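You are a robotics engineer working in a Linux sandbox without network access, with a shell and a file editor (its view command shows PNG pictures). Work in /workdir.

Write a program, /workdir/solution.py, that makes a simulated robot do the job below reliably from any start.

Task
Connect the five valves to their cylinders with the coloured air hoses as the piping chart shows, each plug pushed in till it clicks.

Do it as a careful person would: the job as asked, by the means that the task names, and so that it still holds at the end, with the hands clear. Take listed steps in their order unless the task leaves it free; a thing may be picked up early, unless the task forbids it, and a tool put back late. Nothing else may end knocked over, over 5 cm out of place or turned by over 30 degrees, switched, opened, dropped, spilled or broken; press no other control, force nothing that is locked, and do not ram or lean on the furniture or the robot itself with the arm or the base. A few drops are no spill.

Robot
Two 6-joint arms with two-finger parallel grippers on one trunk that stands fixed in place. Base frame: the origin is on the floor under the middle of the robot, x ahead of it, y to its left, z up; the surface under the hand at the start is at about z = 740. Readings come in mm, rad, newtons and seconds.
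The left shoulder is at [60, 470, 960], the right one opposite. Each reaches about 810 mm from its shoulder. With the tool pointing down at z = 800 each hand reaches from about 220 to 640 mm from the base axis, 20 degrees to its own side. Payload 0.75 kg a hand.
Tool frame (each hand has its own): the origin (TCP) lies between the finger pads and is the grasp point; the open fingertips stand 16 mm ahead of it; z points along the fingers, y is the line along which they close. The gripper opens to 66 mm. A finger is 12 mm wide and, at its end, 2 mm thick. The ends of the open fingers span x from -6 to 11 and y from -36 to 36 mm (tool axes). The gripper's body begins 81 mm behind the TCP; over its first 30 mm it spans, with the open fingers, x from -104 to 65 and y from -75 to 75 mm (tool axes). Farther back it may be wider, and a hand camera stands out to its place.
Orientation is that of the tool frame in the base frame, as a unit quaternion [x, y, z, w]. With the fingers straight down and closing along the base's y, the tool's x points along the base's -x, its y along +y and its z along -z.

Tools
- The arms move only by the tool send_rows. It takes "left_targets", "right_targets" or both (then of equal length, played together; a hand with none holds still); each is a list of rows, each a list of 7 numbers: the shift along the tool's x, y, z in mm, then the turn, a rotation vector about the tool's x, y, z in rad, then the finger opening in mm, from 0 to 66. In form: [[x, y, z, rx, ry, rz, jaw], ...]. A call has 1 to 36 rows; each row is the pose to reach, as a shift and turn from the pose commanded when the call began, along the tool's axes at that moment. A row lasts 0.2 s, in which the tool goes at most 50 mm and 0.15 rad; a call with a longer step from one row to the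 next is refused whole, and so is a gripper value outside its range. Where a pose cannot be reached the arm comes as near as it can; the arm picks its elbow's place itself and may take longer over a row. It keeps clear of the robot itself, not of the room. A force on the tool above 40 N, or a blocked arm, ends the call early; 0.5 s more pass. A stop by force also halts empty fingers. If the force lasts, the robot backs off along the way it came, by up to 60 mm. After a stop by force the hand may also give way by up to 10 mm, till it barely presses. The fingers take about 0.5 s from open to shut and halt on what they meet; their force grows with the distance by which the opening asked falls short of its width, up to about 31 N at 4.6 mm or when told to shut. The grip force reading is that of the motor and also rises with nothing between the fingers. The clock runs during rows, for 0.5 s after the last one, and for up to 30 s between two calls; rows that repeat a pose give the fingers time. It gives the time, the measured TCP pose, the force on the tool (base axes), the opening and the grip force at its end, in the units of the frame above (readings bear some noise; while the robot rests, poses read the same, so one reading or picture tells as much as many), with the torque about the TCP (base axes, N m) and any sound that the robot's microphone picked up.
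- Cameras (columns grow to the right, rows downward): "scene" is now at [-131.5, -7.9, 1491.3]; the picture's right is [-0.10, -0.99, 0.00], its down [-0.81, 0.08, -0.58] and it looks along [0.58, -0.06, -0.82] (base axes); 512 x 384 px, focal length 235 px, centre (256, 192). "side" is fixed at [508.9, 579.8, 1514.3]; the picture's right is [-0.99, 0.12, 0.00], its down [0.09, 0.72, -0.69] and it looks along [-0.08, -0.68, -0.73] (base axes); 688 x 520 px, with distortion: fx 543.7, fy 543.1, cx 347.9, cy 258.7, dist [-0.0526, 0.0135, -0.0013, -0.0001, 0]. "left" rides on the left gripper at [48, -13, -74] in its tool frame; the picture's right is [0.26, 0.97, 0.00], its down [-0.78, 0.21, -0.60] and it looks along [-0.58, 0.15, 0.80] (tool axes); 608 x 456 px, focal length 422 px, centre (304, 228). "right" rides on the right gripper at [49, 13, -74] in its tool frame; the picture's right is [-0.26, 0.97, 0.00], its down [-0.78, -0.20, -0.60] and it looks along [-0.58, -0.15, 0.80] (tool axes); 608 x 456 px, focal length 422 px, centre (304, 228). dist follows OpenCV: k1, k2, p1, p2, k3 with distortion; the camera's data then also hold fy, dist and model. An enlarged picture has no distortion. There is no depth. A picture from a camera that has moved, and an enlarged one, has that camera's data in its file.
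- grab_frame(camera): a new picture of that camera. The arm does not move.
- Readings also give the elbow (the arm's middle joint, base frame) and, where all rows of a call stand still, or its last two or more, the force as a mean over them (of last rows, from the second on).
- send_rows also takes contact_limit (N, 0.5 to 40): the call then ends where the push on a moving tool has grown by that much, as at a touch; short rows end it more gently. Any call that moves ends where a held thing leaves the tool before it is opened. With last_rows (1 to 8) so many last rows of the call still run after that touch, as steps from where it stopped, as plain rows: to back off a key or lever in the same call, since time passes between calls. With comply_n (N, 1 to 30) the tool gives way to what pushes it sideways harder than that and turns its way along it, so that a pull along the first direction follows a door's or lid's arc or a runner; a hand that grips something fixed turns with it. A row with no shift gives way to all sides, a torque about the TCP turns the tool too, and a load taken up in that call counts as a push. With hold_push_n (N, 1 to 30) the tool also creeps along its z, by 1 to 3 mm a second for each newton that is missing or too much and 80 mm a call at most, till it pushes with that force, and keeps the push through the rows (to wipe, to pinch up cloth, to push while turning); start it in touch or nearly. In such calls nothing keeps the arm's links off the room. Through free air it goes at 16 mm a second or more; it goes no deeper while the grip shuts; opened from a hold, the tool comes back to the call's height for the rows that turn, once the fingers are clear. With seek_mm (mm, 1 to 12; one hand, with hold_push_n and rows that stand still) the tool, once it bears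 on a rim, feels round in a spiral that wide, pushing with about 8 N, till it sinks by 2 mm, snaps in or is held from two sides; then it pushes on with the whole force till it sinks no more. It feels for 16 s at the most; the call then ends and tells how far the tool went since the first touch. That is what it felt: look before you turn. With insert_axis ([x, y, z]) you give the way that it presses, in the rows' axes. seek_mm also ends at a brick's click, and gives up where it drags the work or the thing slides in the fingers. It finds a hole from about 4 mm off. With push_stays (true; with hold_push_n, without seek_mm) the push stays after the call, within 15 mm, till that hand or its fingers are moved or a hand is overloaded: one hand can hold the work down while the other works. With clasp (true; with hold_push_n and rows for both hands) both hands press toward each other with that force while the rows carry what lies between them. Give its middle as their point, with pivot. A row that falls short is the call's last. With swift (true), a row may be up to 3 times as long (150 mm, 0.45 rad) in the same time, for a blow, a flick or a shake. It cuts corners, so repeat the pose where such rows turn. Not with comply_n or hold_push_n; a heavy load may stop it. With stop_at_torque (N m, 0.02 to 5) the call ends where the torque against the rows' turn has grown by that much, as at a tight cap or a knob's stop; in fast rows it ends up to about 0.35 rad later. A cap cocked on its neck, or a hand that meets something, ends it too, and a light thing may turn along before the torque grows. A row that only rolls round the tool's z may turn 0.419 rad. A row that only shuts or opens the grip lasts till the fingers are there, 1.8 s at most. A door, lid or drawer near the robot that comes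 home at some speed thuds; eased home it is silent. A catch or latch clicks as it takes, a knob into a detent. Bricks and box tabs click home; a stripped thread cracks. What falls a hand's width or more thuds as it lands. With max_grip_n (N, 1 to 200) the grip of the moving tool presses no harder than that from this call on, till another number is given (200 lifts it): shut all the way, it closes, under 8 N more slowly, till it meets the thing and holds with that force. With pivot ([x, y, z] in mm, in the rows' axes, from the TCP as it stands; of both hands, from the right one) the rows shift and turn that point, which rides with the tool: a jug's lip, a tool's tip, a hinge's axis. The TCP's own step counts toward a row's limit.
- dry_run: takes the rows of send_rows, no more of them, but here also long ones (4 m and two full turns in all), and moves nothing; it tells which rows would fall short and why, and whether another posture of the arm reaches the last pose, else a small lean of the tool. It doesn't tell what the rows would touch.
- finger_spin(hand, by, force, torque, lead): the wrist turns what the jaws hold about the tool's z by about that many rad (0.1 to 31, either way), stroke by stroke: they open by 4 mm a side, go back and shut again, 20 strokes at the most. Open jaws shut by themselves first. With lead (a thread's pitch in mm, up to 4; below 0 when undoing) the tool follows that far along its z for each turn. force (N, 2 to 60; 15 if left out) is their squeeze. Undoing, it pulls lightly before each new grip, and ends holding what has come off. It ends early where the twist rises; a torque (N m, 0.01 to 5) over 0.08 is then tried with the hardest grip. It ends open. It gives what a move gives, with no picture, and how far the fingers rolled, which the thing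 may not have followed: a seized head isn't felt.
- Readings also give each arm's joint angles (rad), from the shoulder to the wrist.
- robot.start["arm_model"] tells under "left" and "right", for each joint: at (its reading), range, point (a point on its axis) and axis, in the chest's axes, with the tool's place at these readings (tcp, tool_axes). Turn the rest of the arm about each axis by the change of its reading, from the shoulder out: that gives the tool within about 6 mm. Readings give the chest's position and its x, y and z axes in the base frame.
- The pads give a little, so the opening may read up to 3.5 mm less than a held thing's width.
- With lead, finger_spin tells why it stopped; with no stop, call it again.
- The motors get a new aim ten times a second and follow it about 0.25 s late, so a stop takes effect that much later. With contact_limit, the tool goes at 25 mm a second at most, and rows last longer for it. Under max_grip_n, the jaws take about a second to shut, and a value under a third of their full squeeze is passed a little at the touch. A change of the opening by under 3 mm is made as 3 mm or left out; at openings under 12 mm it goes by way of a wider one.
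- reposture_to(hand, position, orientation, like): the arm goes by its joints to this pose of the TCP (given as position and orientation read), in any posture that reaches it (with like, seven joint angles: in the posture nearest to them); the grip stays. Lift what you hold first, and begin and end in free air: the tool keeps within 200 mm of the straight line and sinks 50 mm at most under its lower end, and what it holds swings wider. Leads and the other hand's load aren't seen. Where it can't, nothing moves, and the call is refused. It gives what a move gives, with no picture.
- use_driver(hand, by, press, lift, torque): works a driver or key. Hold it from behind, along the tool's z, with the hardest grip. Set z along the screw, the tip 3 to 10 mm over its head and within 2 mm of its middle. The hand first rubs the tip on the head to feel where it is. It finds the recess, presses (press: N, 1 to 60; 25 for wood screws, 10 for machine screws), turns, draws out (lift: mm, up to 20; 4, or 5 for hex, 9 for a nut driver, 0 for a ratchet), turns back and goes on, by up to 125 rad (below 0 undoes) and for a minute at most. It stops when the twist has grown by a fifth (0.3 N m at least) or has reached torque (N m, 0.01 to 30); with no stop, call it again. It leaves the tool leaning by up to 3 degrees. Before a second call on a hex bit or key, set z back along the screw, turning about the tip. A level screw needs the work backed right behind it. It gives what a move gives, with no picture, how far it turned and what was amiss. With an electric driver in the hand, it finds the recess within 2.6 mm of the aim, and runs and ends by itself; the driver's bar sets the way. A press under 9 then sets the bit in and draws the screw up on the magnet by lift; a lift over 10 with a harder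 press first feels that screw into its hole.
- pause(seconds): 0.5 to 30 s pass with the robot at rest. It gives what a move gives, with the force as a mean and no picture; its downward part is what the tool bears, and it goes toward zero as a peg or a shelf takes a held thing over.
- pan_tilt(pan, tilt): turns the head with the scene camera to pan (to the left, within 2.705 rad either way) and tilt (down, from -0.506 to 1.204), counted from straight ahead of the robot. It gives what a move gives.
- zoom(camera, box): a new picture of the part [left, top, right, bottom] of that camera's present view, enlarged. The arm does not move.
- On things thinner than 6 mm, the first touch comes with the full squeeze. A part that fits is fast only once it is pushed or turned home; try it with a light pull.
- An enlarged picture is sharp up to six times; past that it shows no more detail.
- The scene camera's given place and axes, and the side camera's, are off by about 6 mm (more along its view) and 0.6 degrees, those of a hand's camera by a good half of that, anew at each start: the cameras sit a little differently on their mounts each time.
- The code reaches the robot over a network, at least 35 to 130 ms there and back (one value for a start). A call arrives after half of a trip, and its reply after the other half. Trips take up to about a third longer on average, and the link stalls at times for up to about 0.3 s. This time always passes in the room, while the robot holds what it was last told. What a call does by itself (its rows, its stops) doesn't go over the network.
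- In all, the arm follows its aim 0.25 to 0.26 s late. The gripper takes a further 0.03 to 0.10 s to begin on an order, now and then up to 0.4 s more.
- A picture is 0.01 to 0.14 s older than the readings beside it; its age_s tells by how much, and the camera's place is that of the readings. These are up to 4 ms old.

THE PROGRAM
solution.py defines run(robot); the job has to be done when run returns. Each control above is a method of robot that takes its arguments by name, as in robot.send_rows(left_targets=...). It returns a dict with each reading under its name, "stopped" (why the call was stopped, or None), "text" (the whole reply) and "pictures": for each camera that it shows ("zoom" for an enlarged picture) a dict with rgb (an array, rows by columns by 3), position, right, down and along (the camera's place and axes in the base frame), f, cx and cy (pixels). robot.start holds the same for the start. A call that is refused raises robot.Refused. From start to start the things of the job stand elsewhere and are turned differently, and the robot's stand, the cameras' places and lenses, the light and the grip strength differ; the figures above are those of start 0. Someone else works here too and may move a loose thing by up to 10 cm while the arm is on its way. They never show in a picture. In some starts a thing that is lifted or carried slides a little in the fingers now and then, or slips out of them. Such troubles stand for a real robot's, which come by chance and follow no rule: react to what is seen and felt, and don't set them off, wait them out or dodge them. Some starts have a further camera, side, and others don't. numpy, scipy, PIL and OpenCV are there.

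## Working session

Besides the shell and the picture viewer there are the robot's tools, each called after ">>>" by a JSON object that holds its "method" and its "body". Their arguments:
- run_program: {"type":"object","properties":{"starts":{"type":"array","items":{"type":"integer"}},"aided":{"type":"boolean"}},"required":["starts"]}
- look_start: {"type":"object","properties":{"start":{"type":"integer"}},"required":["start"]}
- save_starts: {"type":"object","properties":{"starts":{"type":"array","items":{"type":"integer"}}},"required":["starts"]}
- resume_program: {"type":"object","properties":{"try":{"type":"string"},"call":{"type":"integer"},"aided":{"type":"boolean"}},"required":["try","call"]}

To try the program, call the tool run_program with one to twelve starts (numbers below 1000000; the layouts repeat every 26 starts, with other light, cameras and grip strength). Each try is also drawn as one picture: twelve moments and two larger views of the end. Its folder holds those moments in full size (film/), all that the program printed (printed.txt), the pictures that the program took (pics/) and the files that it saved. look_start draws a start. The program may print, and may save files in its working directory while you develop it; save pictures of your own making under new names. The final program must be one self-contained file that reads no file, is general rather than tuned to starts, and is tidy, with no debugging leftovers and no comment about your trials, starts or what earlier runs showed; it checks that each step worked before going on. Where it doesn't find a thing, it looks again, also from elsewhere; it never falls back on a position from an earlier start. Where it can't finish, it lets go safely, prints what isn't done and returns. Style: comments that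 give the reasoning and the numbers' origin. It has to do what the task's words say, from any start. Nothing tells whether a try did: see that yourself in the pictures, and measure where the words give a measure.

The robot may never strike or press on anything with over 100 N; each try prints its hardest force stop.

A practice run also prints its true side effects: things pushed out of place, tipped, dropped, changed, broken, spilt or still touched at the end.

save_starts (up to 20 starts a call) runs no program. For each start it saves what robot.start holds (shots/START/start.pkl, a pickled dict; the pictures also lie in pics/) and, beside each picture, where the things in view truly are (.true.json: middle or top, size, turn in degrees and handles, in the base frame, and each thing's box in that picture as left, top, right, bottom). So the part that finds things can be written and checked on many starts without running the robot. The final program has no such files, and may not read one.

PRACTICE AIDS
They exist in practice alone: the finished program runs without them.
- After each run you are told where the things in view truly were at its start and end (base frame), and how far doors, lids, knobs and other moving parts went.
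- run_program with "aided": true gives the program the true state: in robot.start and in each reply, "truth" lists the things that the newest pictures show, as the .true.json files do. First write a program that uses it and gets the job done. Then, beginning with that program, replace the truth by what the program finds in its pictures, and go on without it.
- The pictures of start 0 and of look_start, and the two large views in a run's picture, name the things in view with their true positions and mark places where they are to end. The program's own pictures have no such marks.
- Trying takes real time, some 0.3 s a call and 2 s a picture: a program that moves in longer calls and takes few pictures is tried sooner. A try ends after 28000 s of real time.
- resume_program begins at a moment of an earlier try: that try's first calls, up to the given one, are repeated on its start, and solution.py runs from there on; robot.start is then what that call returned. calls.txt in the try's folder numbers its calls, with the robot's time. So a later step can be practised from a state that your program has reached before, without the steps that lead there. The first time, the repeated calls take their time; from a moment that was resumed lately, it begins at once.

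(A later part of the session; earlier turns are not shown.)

```bash
cd /workdir && cat src/p7_job.py | tail -n +301; cat src/dev.py; cat src/x1.py
```

```text
        way = port_roll(hand, hand.held, port)
        if way is None:
            raise Setback('the port is out of reach with this grip')
        if step.far is not None:
            self.pay_out(step)
        try:
            sighting = self.insert(hand, colour, port, way[1])
        finally:
            if self.robot.clicks > clicks:
                self.seated.add(port)
                hand.held = None
        hand.set_jaw(OPENING - 3)
        T = hand.pose()
        hand.step_to(shifted(T, -14 * X + 14 * T[:3, :3] @ [-np.sin(LEAN), 0, -np.cos(LEAN)]))
        hand.step_to(shifted(T, -55 * X + 55 * Z))
        hand.learn(sighting)

    # ---- choosing what to do

    def ports(self, colour):
        return [port for port, c in enumerate(self.colours) if c == colour]

    def empty_ports(self, colour):
        """A hose's empty ports, its valve's first: the other end then lies out at the side, clear of the loops."""
        return sorted(set(self.ports(colour)) - self.seated, key=lambda port: port not in VALVES)

    def loose_ends(self, colour):
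        """For each loose end of a hose: its plug (None if that does not show) and the hose's line from there."""
        line = self.survey.lines[colour]
        lines = [line, line[::-1]] if len(line) > 12 else []
        for port in self.seated.intersection(self.ports(colour)):
            lines = sorted(lines, key=lambda line: -np.linalg.norm(line[0] - PORT_Y[port] * Y))[:1]
        plugs = [None] * len(lines)
        for plug in self.survey.plugs[colour][::-1] if lines else []:
            plugs[np.argmin([np.linalg.norm(line[0] - plug[:3, 3]) for line in lines])] = plug
        return list(zip(plugs, lines))

    def crowding(self, colour, plug, margin=0.):
        """From 0 to 1 as other hoses come from just outside the open fingers to touching the sleeve.

        A connected hose may hang in the air, where the head camera misplaces it by some 8 mm.
        """
        room = min(self.survey.finger_room(plug, [c]) - 8 * (not self.empty_ports(c)) for c in COLOURS if c != colour)
        return np.clip((21 + margin - room) / (9 + margin), 0, 1)

    def hands_for(self, port):
        """(cost, hand) for the hands that reach a port. Far from its shoulder an arm's weak waist gives way."""
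        ways = [(port_roll(hand, inverse(PLUGGING_GRIPS[0].tool), port), hand) for hand in self.hands]
        lever = lambda hand: abs(apply(hand.rack, PORT_Y[port] * Y)[1] - hand.arm.points[1, 1])
        return [(way[0] + max(0, lever(hand) - 450) / 1.5, hand) for way, hand in ways if way]

    def far_ends(self, colour, port, other):
        """(cost, hand, far) for each hand that can hang a hose up, with the best place for its second plug."""
        choices = []
        for cost, hand in self.hands_for(port):
            places = []
            for x, slack in itertools.product(range(-250, -119, 15), (0, 35)):
                # From its port a hose makes a quarter turn of about 120 mm radius, which saves it 50 mm.
                far = np.array([x, PORT_Y[port] + hand.sign * (HOSE_LENGTH + 50 - slack + x), LYING])
                plug = frame(spin(Z, hand.sign * 80 * DEG), far)
                free = self.survey.value(self.survey.foreign, far[None])[0]
                if free > 45 and hand.room(self.dangling(inverse(PLUGGING_GRIPS[0].tool), far, HANG)) > .1:
                    onward = self.direct(colour, other, plug, 8)
                    places.append((min(onward.cost if onward else 200, 200) + 2 * max(0, 85 - free) + slack / 3
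                                   + 60 * self.crowding(colour, plug, 35) + abs(x + 190) / 8, far))
            choices += [(cost + c / 2, hand, far) for c, far in sorted(places, key=lambda place: place[0])[:1]]
        return choices

    def direct(self, colour, port, plug, spare=0.):
        """The step that takes a plug straight to its port, or None."""
        steps = []
        for cost, hand, *far in self.reachers[port]:
            grip = best_grip(PLUGGING_GRIPS, hand, plug, self.survey, spare)
            if grip:
                cost += bool(far) * max(0, 100 - hand.sign * plug[1, 3]) / 5  # it lifts high only on its own side
                steps.append(Step(cost + grip[0], colour, port, hand, grip[1], plug, False, None, *far))
        return cheapest(steps)

    def moving(self, colour, port, handle, ahead=0.):
        """The step that lays a plug where it can be gripped for its port, or None.

        The handle is the plug itself, or a place on the hose with the plug so many mm ahead of it.
        """
        grips = [(grip.cost(hand, handle, self.survey), hand, grip) for hand in self.hands
                 for grip in (HOSE_GRIPS if ahead else MOVING_GRIPS)]
        grips = sorted((g for g in grips if g[0] is not None), key=lambda g: g[0])[:8]
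        # From a seated plug the hose runs straight for some 85 mm before it bends.
        anchors = [(-90, PORT_Y[p], LYING) for p in self.ports(colour) if p in self.seated]
        reach, end = .88 * (HOSE_LENGTH - 85 - ahead), apply(handle, ahead * X)
        least_way = min(35 + 20 * sum(step.port == port for step in self.history), 100)
        places, turns = [], range(-25, 26, 25) if ahead else range(-150, 151, 25)
        for x, dy, turn in itertools.product(range(-115, -221, -26), range(-240, 241, 40), turns if grips else []):
            place = plug = frame(spin(Z, heading(handle) + turn * DEG), (x, handle[1, 3] + dy, LYING))
            shift = place[:3, 3] - handle[:3, 3]
            onward = shift @ handle[:3, 0]
            if ahead:  # what is ahead of the fingers is pushed, or else trails after them
                way = unit(end + max(0, onward) * handle[:3, 0] - place[:3, 3])
                plug = frame(spin(Z, np.arctan2(way[1], way[0])), place[:3, 3] + ahead * way)
            if (np.linalg.norm(shift) > least_way and abs(heading(plug)) < 115 * DEG
                    and self.survey.value(self.survey.foreign, plug[None, :3, 3]) > 60
                    and all(.45 * reach < np.linalg.norm(place[:3, 3] - anchor) < reach for anchor in anchors)):
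                # Turning is dear, since the hose springs most of the way back; and pushed, it buckles.
                cost = np.linalg.norm(shift) / 4 + abs(turn) + max(0, -onward) / 4
                places.append((cost + 100 * self.crowding(colour, plug, 12), place, plug))
        easiest = min((reacher[0] for reacher in self.reachers[port]), default=0)
        for cost, place, plug in sorted(places, key=lambda p: p[0])[:120]:
            then = self.direct(colour, port, plug, 8)
            if then and then.cost < easiest + 40:
                for grip_cost, hand, grip in grips:
                    if grip.cost(hand, place, self.survey) is not None:
                        return Step(then.cost + 40 + cost / 2 + grip_cost, colour, port, hand, grip, handle, ahead > 0, place)
        return None

    def tugging(self, colour, port, line):
        """The step that frees a plug by its hose: from under others, off the rack or up over the bench's edge."""
        hidden = np.clip(HOSE_LENGTH - 5 * len(line), 0, 180)
        handles = []
        for i in range(10, min(len(line) - 25, 50), 3):
            way = line[i - 3] - line[i + 3]
            handle = frame(spin(Z, np.arctan2(way[1], way[0])), line[i]) @ frame(p=-GRIP * X)
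            # Near the rack a hose may hang in the air, where the head camera misplaces it.
            cost = i + 150 * self.crowding(colour, handle, 5) + max(0, line[i, 0] + 60)
            handles.append((cost + self.repeats(colour, handle, True), handle, 5 * i + hidden))
        handles = [h for h in sorted(handles, key=lambda h: h[0])
                   if any(best_grip(HOSE_GRIPS, hand, h[1], self.survey) for hand in self.hands)]
        for cost, handle, ahead in handles[:4]:
            step = self.moving(colour, port, handle, ahead)
            if step:
                return step._replace(cost=step.cost + cost + 40)
        return None

    def repeats(self, colour, handle, moves):
        """What it costs to grip a hose where a step of the same kind has gripped it before."""
        return sum(55 for step in self.history if step.colour == colour and (step.place is not None) == moves
                   and np.linalg.norm(step.handle[:3, 3] - handle[:3, 3]) < 25)

    def step_for(self, colour):
        """The cheapest way to get on with a hose; the roundabout ways are worked out only if they can win."""
        port, ends = self.empty_ports(colour)[0], self.loose_ends(colour)
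        plugs, steps = [plug for plug, _ in ends if plug is not None], []
        for way, least, weight in ((self.direct, 0, 130), (self.moving, 40, 70)):
            for plug in plugs:
                extra = weight * self.crowding(colour, plug) + self.repeats(colour, plug, least > 0)
                if not any(step.cost < least + extra for step in steps) and (step := way(colour, port, plug)):
                    steps.append(step._replace(cost=step.cost + extra))
        if not any(step.cost < 110 for step in steps):
            steps += [self.tugging(colour, port, line) for _, line in ends]
        return cheapest(steps)

    def next_step(self):
        """The next step: a hose that is begun is finished, or else the easiest one is begun.

        Among equals the one nearest the rack comes first, since the others' loops would cover its plugs.
        """
        steps = []
        for colour in COLOURS:
            empty = self.empty_ports(colour)
            if empty:
                self.reachers[empty[-1]] = self.hands_for(empty[-1])
                if len(empty) == 2:
                    self.reachers[empty[0]] = self.far_ends(colour, *empty)
                step = self.step_for(colour)
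                if step:
                    earlier = [other for other in self.history if other.port == step.port]
                    begun = len(empty) == 1 or any(other.colour == colour for other in self.history[-1:])
                    order = -self.survey.lines[colour][:, 0].mean() / 2 - 200 * begun + 50 * max(0, len(earlier) - 2)
                    steps.append(step._replace(cost=step.cost + order))
        return cheapest(steps)

    # ---- doing it

    def recover(self, step):
        """After a setback: takes the force off, and lays down what the hand holds.

        It goes back to where it was taken, unless the hose has been paid out; then it lies on in line with that.
        """
        hand, mouth = step.hand, PORT_Y[step.port] * Y
        with contextlib.suppress(Setback):
            hand.relax()
        if hand.held is not None and hand.gap > 2:
            places = [step.handle]
            if np.linalg.norm(self.tip(hand, step.port)) < 90:
                with contextlib.suppress(Setback):
                    hand.step_to(shifted(hand.pose(), -20 * X))
                if step.far is not None:
                    places = sorted((frame(spin(Z, -hand.sign * turn * DEG), mouth + (x, hand.sign * dy, LYING))
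                                     for turn in (70, 35) for x in (-150, -190, -120) for dy in (0, 40, -40)),
                                    key=lambda place: self.crowding(step.colour, place, 10)) + places
            for place in [p for p in places if step.grip.cost(hand, p, self.survey, -4) is not None][:2]:
                with contextlib.suppress(Setback):
                    return self.lay_down(step, place)
        with contextlib.suppress(Setback):
            self.let_go(step)

    def carry_out(self, step):
        try:
            self.take(step)
            if step.place is None:
                self.plug_in(step)
            else:
                self.lay_down(step, step.place)
        except (Setback, np.linalg.LinAlgError) as setback:
            print('Setback with the %s hose for %s: %s' % (step.colour, PORTS[step.port], setback))
            self.recover(step)
        if step.port not in self.seated:
            self.history.append(step)
        self.park(step.hand)

    def check_ports(self):
        """Looks at the bench afresh. A port counts as empty again if its plug lies on the bench instead."""
        self.survey = Survey(self.bench_views(), self.camera)
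        for port, colour in enumerate(self.colours):
            loose = len(set(self.ports(colour)) - self.seated)
            if len(self.survey.plugs[colour]) > loose and not self.survey.shows_plug(port, colour):
                self.seated.discard(port)

    def work(self):
        for hand in self.hands:
            hand.reposture(self.parking(hand))
        if not self.look_round():
            raise Setback('the rack or the chart cannot be made out')
        for hand in self.hands:
            if not self.calibrate(hand):
                raise Setback('the %s hand does not see the rack' % hand.side)
        # Ten plugs take about fifteen steps; four times as many leave room for bad luck.
        for _ in range(60):
            self.check_ports()
            if len(self.seated) == len(PORTS):
                return
            step = self.next_step()
            if step:
                self.carry_out(step)
            elif not self.look_round():
                raise Setback('no loose plug can be seen or reached')
        self.check_ports()


def cheapest(steps):
    return min(filter(None, steps), key=lambda step: step.cost, default=None)


def next_try(misses):
    """The likeliest place of the bore (y, z), given where the tip has met the face."""
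    places = np.mgrid[-4:4.1:.25, -4:4.1:.25].reshape(2, -1).T
    odds = (1 + (places ** 2).sum(1) / 1.5) ** -2
    for miss in misses:
        odds *= 1 - .85 * np.exp(-(((places - miss) ** 2).sum(1) / .9) ** 2)
    return places[cv2.GaussianBlur(odds.reshape(33, 33), (0, 0), 2).argmax()]


def run(robot):
    job = Job(robot)
    try:
        job.work()
    except Setback as setback:
        print('Stopped: %s' % setback)
    empty = [name for port, name in enumerate(PORTS) if port not in job.seated]
    print('Not connected: ' + ', '.join(empty) if empty else 'All ten plugs have clicked into their ports.')


# ================= DEV LOGGING (not part of the final program)
import pickle, time, traceback, os
np.set_printoptions(precision=1, suppress=True, linewidth=220)
LOG = []; T0 = time.time(); STATE = dict(n=0, truth=None, t=0, k=0, out=[])
def say(*a):
    STATE['out'].append('[%d %.0fs] ' % (STATE['n'], STATE['t']) + ' '.join(str(x) for x in a))
class Spy:
    def __init__(s, robot): s.r = robot; s.start = robot.start; s.Refused = robot.Refused
    def __getattr__(s, name):
        def call(**k):
            r = getattr(s.r, name)(**k); STATE['n'] += 1; STATE['t'] = r.get('time_s', STATE['t'])
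            if r.get('truth'): STATE['truth'] = r['truth']
            if r['stopped']: say('STOPPED', r['stopped'][:200])
            for l in r['text'].split('\n'):
                if 'heard' in l: say(l)
            return r
        return call
def _img(view, k=1):
    im = (255 * (np.clip(view.rgb[..., ::-1], 0, 255) / 255.) ** .7).astype('uint8')
    return cv2.resize(im, None, fx=k, fy=k, interpolation=cv2.INTER_CUBIC)
def _draw(view, model, T, im, k=1):
    E, uv, n, sc = project_edges(view, model(inverse(T)[:3, 3]), T)
    if len(E):
        d, f = find_edges(view, E, uv, n, 2); good = f & (abs(d) < 2.5 * np.hypot(E[ACCURACY] * sc, .25))
        for p, g in zip(uv, good): cv2.circle(im, tuple(int(v * 16) for v in p * k - .5), 12, (255, 255, 0) if g else (0, 0, 255), -1, cv2.LINE_AA, 4)
def _save(tag, im, flip=True):
    im = np.ascontiguousarray(im[::-1, ::-1]) if flip else im
    cv2.imwrite('d%04d_%s.jpg' % (STATE['n'], tag), im, [1, 88])
def _patch(owner, name, after=None, before=None):
    old = getattr(owner, name) if owner else globals()[name]
    def new(*a, **k):
        if before: before(*a, **k)
        out = old(*a, **k)
        if after: after(out, *a, **k)
        return out
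    setattr(owner, name, new) if owner else globals().__setitem__(name, new)
def _true(colour, near, hand):
    best = None
    for t in STATE['truth'] or []:
        if t['name'] == colour + ' hose plug':
            p = apply(inverse(hand.rack @ nudge(hand.errors[8:14])), t['centre'])
            if best is None or np.linalg.norm(p - near) < np.linalg.norm(best - near): best = p
    return None if best is None else best - near
_lastfit = {}
def _fit_plug(fit, view, colour, T, prior, search=True):
    _lastfit['plug'] = (view, colour, fit, view.hidden.copy())
    if search: say('    search share %.2f x' % fit.share, fit.x[:3], fit.x[3:] / DEG)
    LOG.append(dict(kind='plugfit', n=STATE['n'], colour=colour, T=T, prior=prior, search=search, pose=fit.pose, share=fit.share, f=view.f))
_patch(None, 'fit_plug', _fit_plug)
def _plugpic(im=None, T=None):
    view, colour, fit, hidden = _lastfit['plug']; h, view.hidden = view.hidden, hidden
    im = _img(view) if im is None else im
    _draw(view, lambda e: plug_edges(e, colour), fit.pose if T is None else T, im); view.hidden = h
    return im
def _desc(T): return '%s yaw %.0f pitch %.1f' % (T[:3, 3], heading(T) / DEG, np.arcsin(T[2, 0]) / DEG)
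_old_spot = Job.spot
def _spot(hand, step, expected, doubt):
    plug = _old_spot(hand, step, expected, doubt)
    if plug is None: say(' spot NONE')
    else: say(' spot', _desc(plug), 'moved', plug[:3, 3] - expected[:3, 3])
    if not step.bare: _save('spot', _plugpic())
    return plug
Job.spot = staticmethod(_spot)
def _hose(F, view, colour, T):
    im = _img(view)
    for G, c in ((T, (0, 0, 255)), (F, (255, 255, 0))):
        if G is not None: cv2.polylines(im, [view.pixels(apply(G, [[GRIP - 18, 0, -5], [GRIP + 18, 0, -5]])).astype(int)], False, c, 1)
    _save('spot', im)
_patch(None, 'find_hose', _hose)
def _held(held): return 'held %s lean %.1f skew %.1f' % (apply(held, GRIP * X), np.arctan2(held[2, 0], -held[0, 0]) / DEG, np.arcsin(held[1, 0]) / DEG)
_patch(Job, 'take', lambda out, job, s: say(' took gap', s.hand.gap, _held(s.hand.held)), lambda job, s: say('TAKE', s.hand.side, s.colour, PORTS[s.port], _desc(s.handle), 'lean %.0f roll %.0f' % (s.grip.lean / DEG, s.grip.roll / DEG), 'back' * s.grip.backward, 'BARE' * bool(s.bare), 'crowd %.2f cost %.0f' % (job.crowding(s.colour, s.handle), s.cost)) or STATE.update(k=STATE['k'] + 1))
_patch(Job, 'lay_down', None, lambda job, s, place: (STATE.pop('port', None), say('LAY', _desc(place))))
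def _feel(out, job, hand, view, colour, search):
    if 'felt' not in STATE: say(' felt', _held(hand.held), 'share %.2f' % hand.clarity); _save('took', _plugpic(None, hand.mount @ hand.held)); STATE['felt'] = 1
_patch(Job, 'feel', _feel)
def _sight(out, hand, view, y, wide=0):
    im = _img(view); _draw(view, rack_edges, hand.to_camera(), im); _lastfit['rack'] = im
    if wide: say(' sight', hand.side, out is not None, numbers(hand.fix)[:3], numbers(hand.fix)[3:] / DEG); _save('cal', im)
_patch(Hand, 'sight_rack', _sight)
def _align(out, job, hand, colour, port, search=False, wide=0):
    P = hand.pose() @ hand.held; at = frame(p=PORT_Y[port] * Y); fx = numbers(inverse(at) @ hand.fix @ at)
    say('  align tip', job.tip(hand, port), 'dir %.1f %.1f' % (heading(P) / DEG, np.arcsin(P[2, 0]) / DEG), _held(hand.held), 'share %.2f' % _lastfit['plug'][2].share, 'rack', out is not None, 'fix', fx[:3], fx[3:] / DEG)
    _save('align', _plugpic(_lastfit['rack'], hand.mount @ hand.held)); STATE['port'] = port
_patch(Job, 'align', _align)
_patch(Job, 'plug_in', lambda *a: say('SEATED'), lambda job, s: (say('PLUG', s.colour, PORTS[s.port], np.round((port_roll(s.hand, s.hand.held, s.port) or (0, 0))[1] / DEG), 'far', s.far), STATE.pop('port', None), STATE.pop('felt', None)))
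_patch(Job, 'push', lambda out, job, hand, port, *a: say('  push', job.robot.clicks > len(job.seated), 'f', STATE.get('lastf'), 'depth %.1f' % job.tip(hand, port)[0], 'lag0 %.0f' % (1e3 * (hand.aim - hand.q)[0])), lambda job, hand, port, *a: say('  touch', job.tip(hand, port)))
_patch(Hand, 'press', None, lambda hand, T, lead, force, at: STATE.update(force=force[0], lastf=force[0]))
def _sent(out, hand, aims):
    LOG.append(dict(kind='move', n=STATE['n'], side=hand.side, q=hand.q, aim=hand.aim, pose=hand.pose(), gap=hand.gap, F=hand.reply[hand.side + '_wrist_force']))
    if 'port' in STATE and hand.held is not None:
        P = hand.pose() @ hand.held
        say('     tip', Job.tip(hand, STATE['port']), 'dir %.1f %.1f' % (heading(P) / DEG, np.arcsin(P[2, 0]) / DEG), 'f', STATE.pop('force', ''), 'F', np.array(hand.reply[hand.side + '_wrist_force']), 'lag', np.round((hand.aim - hand.q) * 1e3).astype(int))
_patch(Hand, 'send', _sent)
def _survey(out, S, views, camera):
    STATE.pop('port', None)
    im = (255 * (S.image[..., ::-1] / 255) ** .75).astype('uint8')
    cv2.drawContours(im, cv2.findContours(np.uint8(S.open), cv2.RETR_LIST, cv2.CHAIN_APPROX_NONE)[0], -1, (255, 0, 255), 1)
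    px = lambda p: (int((p[1] - S.YS[0]) / 2), int((p[0] - S.XS[0]) / 2))
    for c, l in S.lines.items():
        if len(l): [cv2.circle(im, px(p), 4, (255, 255, 255), 1) for p in l[[0, -1]]]
    for c, l in S.plugs.items():
        for F in l: cv2.arrowedLine(im, px(F[:3, 3]), px(apply(F, [50, 0, 0])), (255, 255, 255), 1)
    _save('survey', im); LOG.append(dict(kind='survey', n=STATE['n'], camera=camera, count=len(views), truth=STATE['truth']))
_patch(Survey, '__init__', _survey)
_print = print
def print(*a): say('PRINT', *a)
def run(robot):
    job = Job(Spy(robot))
    try:
        if 'RESUME' in globals(): RESUME(job)
        job.work()
    except Exception: say(traceback.format_exc()); _print(traceback.format_exc()[-500:])
    _print('seated', len(job.seated), 'steps', STATE['k'], 'cpu %.0f' % time.process_time(), 'real %.0f' % (time.time() - T0))
    open('dev.txt', 'w').write('\n'.join(STATE['out']) + '\n')
    pickle.dump(dict(log=LOG, colours=job.colours, hands=[dict(side=h.side, rack=h.rack, mount=h.mount, errors=h.errors) for h in job.hands]), open('log.pkl', 'wb'))
_old_travel = travel
def travel(hand, goal, survey, height, held=None, pace=1.):
    _old_travel(hand, goal, survey, height, held, pace)
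    if held is not None: say('  carried', (hand.pose() @ held)[:3, 3], 'err', hand.pose()[:3, 3] - goal[:3, 3], 'F', np.array(hand.reply[hand.side + '_wrist_force']))


def _where(job, step, tag):
    hand = step.hand; r = job.robot.grab_frame(camera='scene'); P = hand.pose() @ hand.held
    B = inverse(hand.rack @ nudge(hand.errors[8:14]))
    ts = [(apply(B, t['centre']) - BENCH * Z, t['name'][-4:]) for t in r['truth'] if t['name'].startswith(step.colour) and 'hose' in t['name']]
    say('AT', tag, P[:3, 3] - BENCH * Z, 'yaw %.0f' % (heading(P) / DEG), *['%s %s' % (n, p) for p, n in ts])
def _go(job, step, x, y, z, yaw, pace=.5, tag=''):
    hand = step.hand
    T = frame(spin(Z, yaw * DEG), (x, y, BENCH + z)) @ inverse(unrolled(hand.held))
    angles = route(hand, [T])
    if angles is None: say('UNREACHABLE', x, y, z, yaw); return
    hand.follow(angles, pace); _where(job, step, tag)
def _pay(job, step):
    v = {271: 0}.get(int(job.robot.start['left_position'][0]), None)
    v = VARIANT[min(VARIANT, key=lambda k: abs(k - job.robot.start['left_position'][0]))]
    say('VARIANT', v); x, y = step.handle[:2, 3]; h = heading(step.handle) / DEG
    go = lambda *a, **k: _go(job, step, *a, **k)
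    _where(job, step, 'start')
    if v == 0:
        for p in [(-99, y, 250, h / 2), (-99, y, 491, 0), (-112, -398, 491, 0), (-112, -398, 491, 0), (-112, -330, 420, 0), (-112, -260, 340, 0), (-112, -170, 240, 0), (-114, -85, 146, 0), (-85, -80, 40, 0)]: go(*p)
    else:
        for p in [(x, -400, 200, -90), (-170, -460, 490, -90), (-170, -460, 490, -90), (-90, -400, 490, 0), (-170, -330, 490, 70), (-170, -330, 490, 70)]: go(*p)
        for p in ([(-170, -300, 400, 70), (-170, -230, 300, 70), (-160, -150, 200, 60), (-114, -85, 130, 30), (-85, -80, 40, 0)] if v == 1 else
                  [(-170, -330, 400, 80), (-170, -300, 300, 80), (-170, -200, 200, 80), (-170, -84, 100, 80), (-114, -85, 100, 40), (-85, -80, 40, 0)]): go(*p)
    Survey(job.bench_views(), job.camera)
    raise RuntimeError('end of experiment')
Job.pay_out = _pay
VARIANT = {283.2: 0, 271.5: 1, 339.1: 2}
```

```bash
cd /workdir && cat src/p3_models.py | head -130; cat ed.py; ls; ls runs old
```

```text
# ---------------------------------------------------------------- the things of the job
# All places are in the rack's frame: its origin is the mouth of valve C's port, X goes into the
# ports, Y to the left and Z up. Sizes (mm) are the parts' own, measured in close-up pictures.

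PORTS = ('LANE 1', 'LANE 2', 'VALVE A', 'VALVE B', 'VALVE C', 'VALVE D', 'VALVE E', 'LANE 3', 'LANE 4', 'LIFT')
VALVES = range(2, 7)
PORT_Y = np.array([235., 165, 84, 42, 0, -42, -84, -165, -230, -295])
BENCH = -39.3
BLOCK_X, BLOCK_HALF, BLOCK_FOOT = 4.85, 22.7, -31.85  # the block that bears a cylinder's port
CIRCLE = np.array([[0, np.cos(a), np.sin(a)] for a in np.arange(24) * np.pi / 12])


def rack_edges(eye):
    """Brass rings, labels, blocks and the base plate's edge, as seen from a point."""
    edges, around = Edges(), np.cross(X, CIRCLE)

    def label(x, y, half, low, high, *rest):
        for k, z in ((-1, low), (1, high)):
            edges.line((x, y + k * half, low + 1), (x, y + k * half, high - 1), -k * Y, *rest)
            edges.line((x, y - half + 1, z), (x, y + half - 1, z), -k * Z, *rest)

    for port, y in enumerate(PORT_Y):
        facing = CIRCLE @ unit(eye - y * Y)
        # The brass ring's front rim, its rear rim (often lost in a glint), the grey lip and the bore.
        for x, radius, where, side, weights, accuracy in (
                (0, 8.87, facing < 0, -1, BRASS, .25), (2.64, 9.38, facing > .1, -1, BRASS, .35),
                (0, 4.32, facing < 2, 1, BRASS, .12), (0, 3.25, facing < 2, 1, BRIGHT, .15)):
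            edges.add((x, y, 0) + radius * CIRCLE[where], around[where], side * CIRCLE[where], weights, accuracy, .12)
        if port in VALVES:
            label(7.97, y, 12.07, 22.88, 47.02, PAPER, .15, .1)
            continue
        shorter = 25 * (PORTS[port] == 'LIFT')
        label(BLOCK_X, y, 21.5, 112.7 - shorter, 131.1 - shorter, BRIGHT, .25, .2)
        for k in (-1, 1):
            if k * (eye[1] - y) < BLOCK_HALF - 2:
                corner = np.array([BLOCK_X, y + k * BLOCK_HALF, 0])
                edges.line(corner + (BLOCK_FOOT + 2) * Z, corner + 16 * Z, k * Y, BRIGHT, .4, .1, pitch=4)
        edges.line((BLOCK_X, y - 20, BLOCK_FOOT), (BLOCK_X, y + 20, BLOCK_FOOT), -Z, BRIGHT, .4, .15, pitch=4)
    edges.line((4.17, -335, -39.65), (4.17, 270, -39.65), -Z, GREENISH, .4, .06, pitch=4)
    return edges.table()


# A finger's corners in the tool's axes, y counted outward from its pad: the tip's three corners,
# then the far ends of the edge that leads, of the back edge and of the ridge that faces the camera.
FINGER = np.array([[8.56, -.1, 15.03], [8.11, 1.4, 15.9], [-.32, -.3, 14.1],
                   [-16.62, 4.05, -25.93], [16.68, 18.02, -24.11], [20, 5.4, -39]])


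def finger_corners(gap, side):
    return (FINGER + gap / 2 * Y) * [1, side, 1]


def finger_edges(gap):
    edges = Edges()
    for side in (-1, 1):
        heel, back, toe, leading, trailing, _ = finger_corners(gap, side)
        edges.line(heel, toe, Z, BRIGHT, .2, .25, pitch=1)
        edges.line(toe, leading, -X, BRIGHT, .2, .25, pitch=2)
        edges.line(back, trailing, X + side / 2 * Y, BRIGHT, .2, .25, pitch=2)
    return edges.table()


def finger_hull(gap, side):
    """The finger with its edges drawn on to beyond the picture's border."""
    corners = finger_corners(gap, side)
    tips, ends = corners[[2, 1, 0]], corners[3:]
    return np.vstack([corners, ends + (ends - tips) * [[.9], [.9], [.3]], [[-30, side * 70, -45]]])


# A plug's frame has x toward the tip and its origin in the middle of its 45 mm. From the hose on it has
# a cone, the coloured sleeve by which it is gripped, a steel hexagon and the nipple.
REAR, SHOULDER, GRIP, HEX_REAR, HEX_FRONT, TIP = -22.5, -18.4, -8., 2.2, 9.2, 22.5
REAR_RADIUS, SLEEVE, HEX_RADIUS, NIPPLE = 5., 7.35, 8.5, 3.
LYING = BENCH + 8  # height of a lying plug's axis
HOSE_LENGTH = 453.  # between the plugs' middles
# Colour weights that rise from bench, steel or finger to the sleeve.
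COLOURS = {'red': (1, -.6, -.4), 'blue': (-.5, -.5, 1), 'yellow': (.6, .4, -1), 'green': (-1.2, 1.5, -.3),
           'black': (0, -.7, -.3)}
PLUG_HULL = np.vstack([HEX_RADIUS * CIRCLE + x * X for x in (REAR, HEX_FRONT)])


def seat(port):
    """The frame of a plug that is home: its hexagon meets the port."""
    return frame(p=(-HEX_FRONT, PORT_Y[port], 0))


def plug_edges(eye, colour):
    """Outline of the sleeve, the hexagon and, where it shows, the nipple, as seen from a point."""
    edges, tint, around = Edges(), COLOURS[colour], np.cross(X, CIRCLE)
    aside = np.hypot(eye[1], eye[2]) + 1e-6
    toward = eye * (0, 1, 1) / aside

    def flanks(first, narrow, last, wide, *rest):
        graze = (wide + (wide - narrow) * (eye[0] - last) / (last - first)) / aside
        for k in (-1, 1) if abs(graze) < .9 else ():
            out = graze * toward + k * np.sqrt(1 - graze ** 2) * np.cross(X, toward)
            edges.line(first * X + narrow * out, last * X + wide * out, -out, *rest, pitch=1.3)

    flanks(SHOULDER + 1, SLEEVE, HEX_REAR - 2, SLEEVE, tint, .1, .08)
    flanks(REAR, REAR_RADIUS, SHOULDER, SLEEVE, tint, .15, .08)
    # The cone's wide rim is the outline where the cone faces the eye, else its narrow one.
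    wall = CIRCLE @ eye - SLEEVE
    cone = wall - (SLEEVE - REAR_RADIUS) / (SHOULDER - REAR) * (eye[0] - SHOULDER)
    rim = (wall < 0) & (cone > 0)
    edges.add(SHOULDER * X + SLEEVE * CIRCLE[rim], around[rim], -CIRCLE[rim], tint, .1, .08)
    rim = (cone * (REAR - eye[0]) < 0) & (abs(CIRCLE @ toward) < .7)
    edges.add(REAR * X + REAR_RADIUS * CIRCLE[rim], around[rim], X, tint, .3, .08)
    rim = CIRCLE @ toward > .3 if eye[0] < REAR - aside else []
    edges.add(REAR * X + REAR_RADIUS * CIRCLE[rim], around[rim], X, ANY, .15, .06)
    corners = HEX_RADIUS * CIRCLE[::4]
    faces = CIRCLE[2::4] @ eye - SLEEVE > .1 * np.linalg.norm(eye)
    for i in range(6):
        a, b = corners[i], corners[(i + 1) % 6]
        if faces[i]:
            edges.line(a + HEX_REAR * X, b + HEX_REAR * X, -X, tint, .15, .08, pitch=1.3)
            edges.line(a + HEX_FRONT * X, b + HEX_FRONT * X, -X, ANY, .1, .06, pitch=1.3)
        if faces[i] or faces[i - 1]:
            edges.line(a + HEX_REAR * X, a + HEX_FRONT * X, np.cross(X, a) - a, ANY, .1, .06, pitch=1.6)
    bare = HEX_FRONT + 1 + max(0, (HEX_FRONT - eye[0]) / aside) * 9
    if bare < TIP - 3:
        flanks(bare, NIPPLE, TIP - 1, NIPPLE, ANY, .2, .1)
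    return edges.table()


def likeness(rgb, bench):
    """How much each pixel looks like each hose, 0 to 1, by colour ratios that the bench's green calibrates."""
    r, g, b = np.moveaxis(np.log((rgb + 10) / (np.float32(bench) + 10)), -1, 0)
    u, v = g - r, g - b
def sub(path, old, new):
    path='src/'+path; s=open(path).read(); assert s.count(old)==1, (path, s.count(old), old[:70]); open(path,'w').write(s.replace(old,new))
def cut(path, start, end, new):
    path='src/'+path; s=open(path).read(); assert s.count(start)==1,(path,s.count(start),start); a=s.index(start); b=len(s) if end is None else s.index(end,a+1); open(path,'w').write(s[:a]+new+s[b:])
P1,P2,P3,P4,P5,P6,P7,DEV='p1_geometry.py p2_vision.py p3_models.py p4_scene.py p5_hand.py p6_plan.py p7_job.py dev.py'.split()
build.sh
cal15.pkl
cal15b.pkl
e6.py
e7.py
e8.py
e9.py
ed.py
fing3.py
kid.py
kin.py
last.py
lib1.py
mfit.py
mk.sh
mont.py
old
pics
plugs15.pkl
pobs.pkl
prog.py
racks15.pkl
rod.py
runs
sfm.pkl
sfm.py
shots
solution.py
src
start0
start0_model.py
t1.py
t10.py
t11.py
t12.py
t13.py
t14.py
t15.py
t16.py
t17.py
t18.py
t19.py
t2.py
t20.py
t21.py
t22.py
t3.py
t4.py
t5.py
t6.py
t7.py
t8.py
t9.py
util.py
v
views0.pkl
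vis.py
old:
ba0.py
ba0h.py
cam.py
e1.py
e2.py
e3.py
e4.py
e5.py
fing.py
fing2.py
fr0.py
fr1.py
fr2.py
lib0.py
pd0.py
rect.py
sol_021.py
src_021
src_022
t1.py
t2.py
t3.py

runs:
003_start0
004_start0
005_start0
006_start0
007_start0
008_start0
009_start0
010_start0
011_start0
012_start0
013_start0
014_start0
015_start0
015_start1
015_start12
015_start14
015_start16
015_start23
015_start3
015_start5
015_start6
015_start8
016_start3
017_start0
018_start0
019_start0
020_start0
021_start0
021_start1
022_start0
022_start10
022_start11
022_start12
022_start2
022_start3
022_start4
022_start5
022_start6
022_start7
022_start8
022_start9
023_start0
023_start2
023_start8
023_start9
024_start0
024_start2
024_start4
```

```bash
cd /workdir && diff old/src_022/p7_job.py src/p7_job.py | head -220
```

```text
9,11c9,13
< # A hand takes a hose at `handle`, which is its plug or (`bare`) the hose itself, and plugs it in,
< # or else lays it down at `place`.
< Step = collections.namedtuple('Step', 'cost colour port hand grip handle bare place')
---
> HANG = 490.  # held this high, a hose's other plug hangs clear of all that lies on the bench
> 
> # A hand takes a hose at `handle`, which is its plug or (`bare`) the hose itself. It lays that down at
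> # `place`, or else plugs it in; if the other plug is loose, it first brings that to lie at `far`.
> Step = collections.namedtuple('Step', 'cost colour port hand grip handle bare place far', defaults=(False, None, None))
19c21
<         self.colours = self.survey = self.whole = self.camera = self.last_colour = None
---
>         self.colours = self.survey = self.whole = self.camera = None
21,22c23,24
<         self.tries = collections.Counter()  # per port
<         self.stuck = collections.Counter()  # per port, the setbacks since its plug was last laid elsewhere
---
>         self.history = []  # the steps so far that have not seated a plug
>         self.reachers = {}  # per port, the hands that can serve it, with their costs
137a140,145
>         if hand.pose()[2, 3] - goal[2, 3] > 3.5:
>             # A fingertip stands on something beside the plug; nearer the plug it slips down between the two.
>             hand.set_jaw(11. if step.bare else 19.)
>             hand.glide(-4 * Z)
>             if hand.pose()[2, 3] - goal[2, 3] > 4.5:
>                 raise Setback('something is in the way of a finger')
161a170
>             hand.clarity = fit.share
165c174
<         hand.held, hand.clarity = inverse(hand.mount) @ fit.pose, hand.clarity or fit.share
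---
>         hand.held = inverse(hand.mount) @ fit.pose
167,169c176,178
<     def lay_down(self, hand, grip, place):
<         """Lays the held plug at a place on the bench."""
<         T = grip.poses(place)[2]
---
>     def lay_down(self, step, place):
>         """Lays what the hand holds at a place on the bench."""
>         hand, T = step.hand, step.grip.poses(place)[2]
172c181,192
<         self.let_go(hand)
---
>         self.let_go(step)
> 
>     @staticmethod
>     def let_go(step):
>         step.hand.held = None
>         step.hand.set_jaw(55. if step.bare else OPENING)  # a bent hose would stay wedged in a narrow gap
>         step.hand.step_to(shifted(step.hand.pose(), 45 * Z - 10 * X))
> 
>     @staticmethod
>     def dangling(held, point, height):
>         """The tool's pose from which a hose hangs over a point; it droops some 70 mm behind the tip."""
>         return offering(held, (min(point[0] + 100, -75), point[1], BENCH + height), 0)
174,177c194,207
<     def let_go(self, hand):
<         hand.held = None
<         hand.set_jaw(OPENING)
<         hand.step_to(shifted(hand.pose(), 45 * Z - 10 * X))
---
>     def pay_out(self, step):
>         """Draws the hose up out of all the others, and lays it on top of them from `far` toward its port.
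> 
>         So its second plug comes to lie where it is easy to take, and no finished loop can trap it.
>         """
>         hand, start = step.hand, step.handle[:3, 3]
>         ups = [self.dangling(hand.held, start - 60 * X, height) for height in np.arange(HANG, 100, -70)]
>         tops = [T for T in ups if hand.room(T) > .1][:1] + [self.dangling(hand.held, step.far, HANG)]
>         for T in tops:
>             travel(hand, T, self.survey, BENCH + 110, hand.held, .5)
>         # Going down as much as sideways lays the hose neither taut nor slack.
>         corner = np.array([step.far[0], PORT_Y[step.port]])
>         travel(hand, self.dangling(hand.held, corner, HANG - 30 - abs(corner[1] - step.far[1])),
>                self.survey, BENCH + 75, hand.held, .4)
228c258,259
<     def plug_in(self, hand, colour, port):
---
>     def insert(self, hand, colour, port, roll):
>         """Offers the held plug to the port until it clicks, aiming a little differently after each miss."""
230,235d260
<         hand.clarity = 0
<         self.feel(hand, hand.look(), colour, True)
<         way = port_roll(hand, hand.held, port)
<         if way is None:
<             raise Setback('the port is out of reach with this grip')
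<         roll = way[1]
237c262
<         travel(hand, offer(-62, 0, 2), self.survey, BENCH + 75, hand.held, .6)
---
>         travel(hand, offer(-62, 0, 2), self.survey, BENCH + 90, hand.held, .6)
244c269
<         for attempt in range(10):
---
>         for attempt in range(7):
249c274,275
<             hand.relax()
---
>             with contextlib.suppress(Setback):
>                 hand.relax()
251c277
<                 break
---
>                 return sighting
258,261c284,311
<         else:
<             raise Setback('the plug does not go in')
<         self.seated.add(port)
<         hand.held = None
---
>             self.check_hold(hand, colour, port)
>         raise Setback('the plug does not go in')
> 
>     def check_hold(self, hand, colour, port):
>         """A plug that shows badly, or sits at the very fingertips, is better taken anew than pushed.
> 
>         Black shows less against the fingers, and each earlier step for the port lowers the demand.
>         """
>         excuse = .03 * sum(step.port == port for step in self.history) + .13 * (colour == 'black')
>         if hand.clarity < .56 - excuse or apply(hand.held, GRIP * X) @ (np.sin(LEAN), 0, np.cos(LEAN)) > 16.5:
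>             raise Setback('the plug sits badly in the fingers')
> 
>     def plug_in(self, step):
>         hand, colour, port, clicks = step.hand, step.colour, step.port, self.robot.clicks
>         hand.clarity = 0
>         self.feel(hand, hand.look(), colour, True)
>         self.check_hold(hand, colour, port)
>         way = port_roll(hand, hand.held, port)
>         if way is None:
>             raise Setback('the port is out of reach with this grip')
>         if step.far is not None:
>             self.pay_out(step)
>         try:
>             sighting = self.insert(hand, colour, port, way[1])
>         finally:
>             if self.robot.clicks > clicks:
>                 self.seated.add(port)
>                 hand.held = None
272a323,326
>     def empty_ports(self, colour):
>         """A hose's empty ports, its valve's first: the other end then lies out at the side, clear of the loops."""
>         return sorted(set(self.ports(colour)) - self.seated, key=lambda port: port not in VALVES)
> 
274,288c328,344
<         """For each empty port of a hose: the port, its plug (None if that does not show), and the line from there."""
<         line, ports = self.survey.lines[colour], self.ports(colour)
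<         if len(line) < 12:
<             return []
<         # The ends are shared out so that the hose does not cross itself, unless one is seated already.
<         taken = [port for port in ports if port in self.seated]
<         nearness = [-np.linalg.norm(end - PORT_Y[taken[0]] * Y) * (1 if taken[0] == ports[0] else -1) if taken else end[1]
<                     for end in line[[0, -1]]]
<         lines = (line, line[::-1]) if nearness[0] > nearness[1] else (line[::-1], line)
<         ends = []
<         for port, line in zip(ports, lines):
<             plugs = [plug for plug in self.survey.plugs[colour]
<                      if taken or np.diff(np.linalg.norm(line[[0, -1]] - plug[:3, 3], axis=1)) > 0]
<             ends += [(port, plugs[0] if plugs else None, line)] * (port not in taken)
<         return ends
---
>         """For each loose end of a hose: its plug (None if that does not show) and the hose's line from there."""
>         line = self.survey.lines[colour]
>         lines = [line, line[::-1]] if len(line) > 12 else []
>         for port in self.seated.intersection(self.ports(colour)):
>             lines = sorted(lines, key=lambda line: -np.linalg.norm(line[0] - PORT_Y[port] * Y))[:1]
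>         plugs = [None] * len(lines)
>         for plug in self.survey.plugs[colour][::-1] if lines else []:
>             plugs[np.argmin([np.linalg.norm(line[0] - plug[:3, 3]) for line in lines])] = plug
>         return list(zip(plugs, lines))
> 
>     def crowding(self, colour, plug, margin=0.):
>         """From 0 to 1 as other hoses come from just outside the open fingers to touching the sleeve.
> 
>         A connected hose may hang in the air, where the head camera misplaces it by some 8 mm.
>         """
>         room = min(self.survey.finger_room(plug, [c]) - 8 * (not self.empty_ports(c)) for c in COLOURS if c != colour)
>         return np.clip((21 + margin - room) / (9 + margin), 0, 1)
290,291c346,367
<     def crowding(self, colour, plug):
<         return self.survey.crowding(plug, set(COLOURS) - {colour})
---
>     def hands_for(self, port):
>         """(cost, hand) for the hands that reach a port. Far from its shoulder an arm's weak waist gives way."""
>         ways = [(port_roll(hand, inverse(PLUGGING_GRIPS[0].tool), port), hand) for hand in self.hands]
>         lever = lambda hand: abs(apply(hand.rack, PORT_Y[port] * Y)[1] - hand.arm.points[1, 1])
>         return [(way[0] + max(0, lever(hand) - 450) / 1.5, hand) for way, hand in ways if way]
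> 
>     def far_ends(self, colour, port, other):
>         """(cost, hand, far) for each hand that can hang a hose up, with the best place for its second plug."""
>         choices = []
>         for cost, hand in self.hands_for(port):
>             places = []
>             for x, slack in itertools.product(range(-250, -119, 15), (0, 35)):
>                 # From its port a hose makes a quarter turn of about 120 mm radius, which saves it 50 mm.
>                 far = np.array([x, PORT_Y[port] + hand.sign * (HOSE_LENGTH + 50 - slack + x), LYING])
>                 plug = frame(spin(Z, hand.sign * 80 * DEG), far)
>                 free = self.survey.value(self.survey.foreign, far[None])[0]
>                 if free > 45 and hand.room(self.dangling(inverse(PLUGGING_GRIPS[0].tool), far, HANG)) > .1:
>                     onward = self.direct(colour, other, plug, 8)
>                     places.append((min(onward.cost if onward else 200, 200) + 2 * max(0, 85 - free) + slack / 3
>                                    + 60 * self.crowding(colour, plug, 35) + abs(x + 190) / 8, far))
>             choices += [(cost + c / 2, hand, far) for c, far in sorted(places, key=lambda place: place[0])[:1]]
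>         return choices
296c372
<         for hand, cost in self.reachers[port]:
---
>         for cost, hand, *far in self.reachers[port]:
299c375,376
<                 steps.append(Step(cost + grip[0], colour, port, hand, grip[1], plug, False, None))
---
>                 cost += bool(far) * max(0, 100 - hand.sign * plug[1, 3]) / 5  # it lifts high only on its own side
>                 steps.append(Step(cost + grip[0], colour, port, hand, grip[1], plug, False, None, *far))
312,318c389,400
<         reach = .88 * (HOSE_LENGTH - 85 - ahead)
<         places = []
<         for x, dy, turn in itertools.product(range(-115, -206, -30), range(-200, 201, 40), range(-150, 151, 25)):
<             place = frame(spin(Z, heading(handle) + turn * DEG), (x, handle[1, 3] + dy, LYING))
<             plug, way = place @ frame(p=.9 * ahead * X), np.linalg.norm(place[:3, 3] - handle[:3, 3])
<             if (grips and way > min(35 + 20 * self.tries[port], 100) and abs(heading(place)) < 115 * DEG
```

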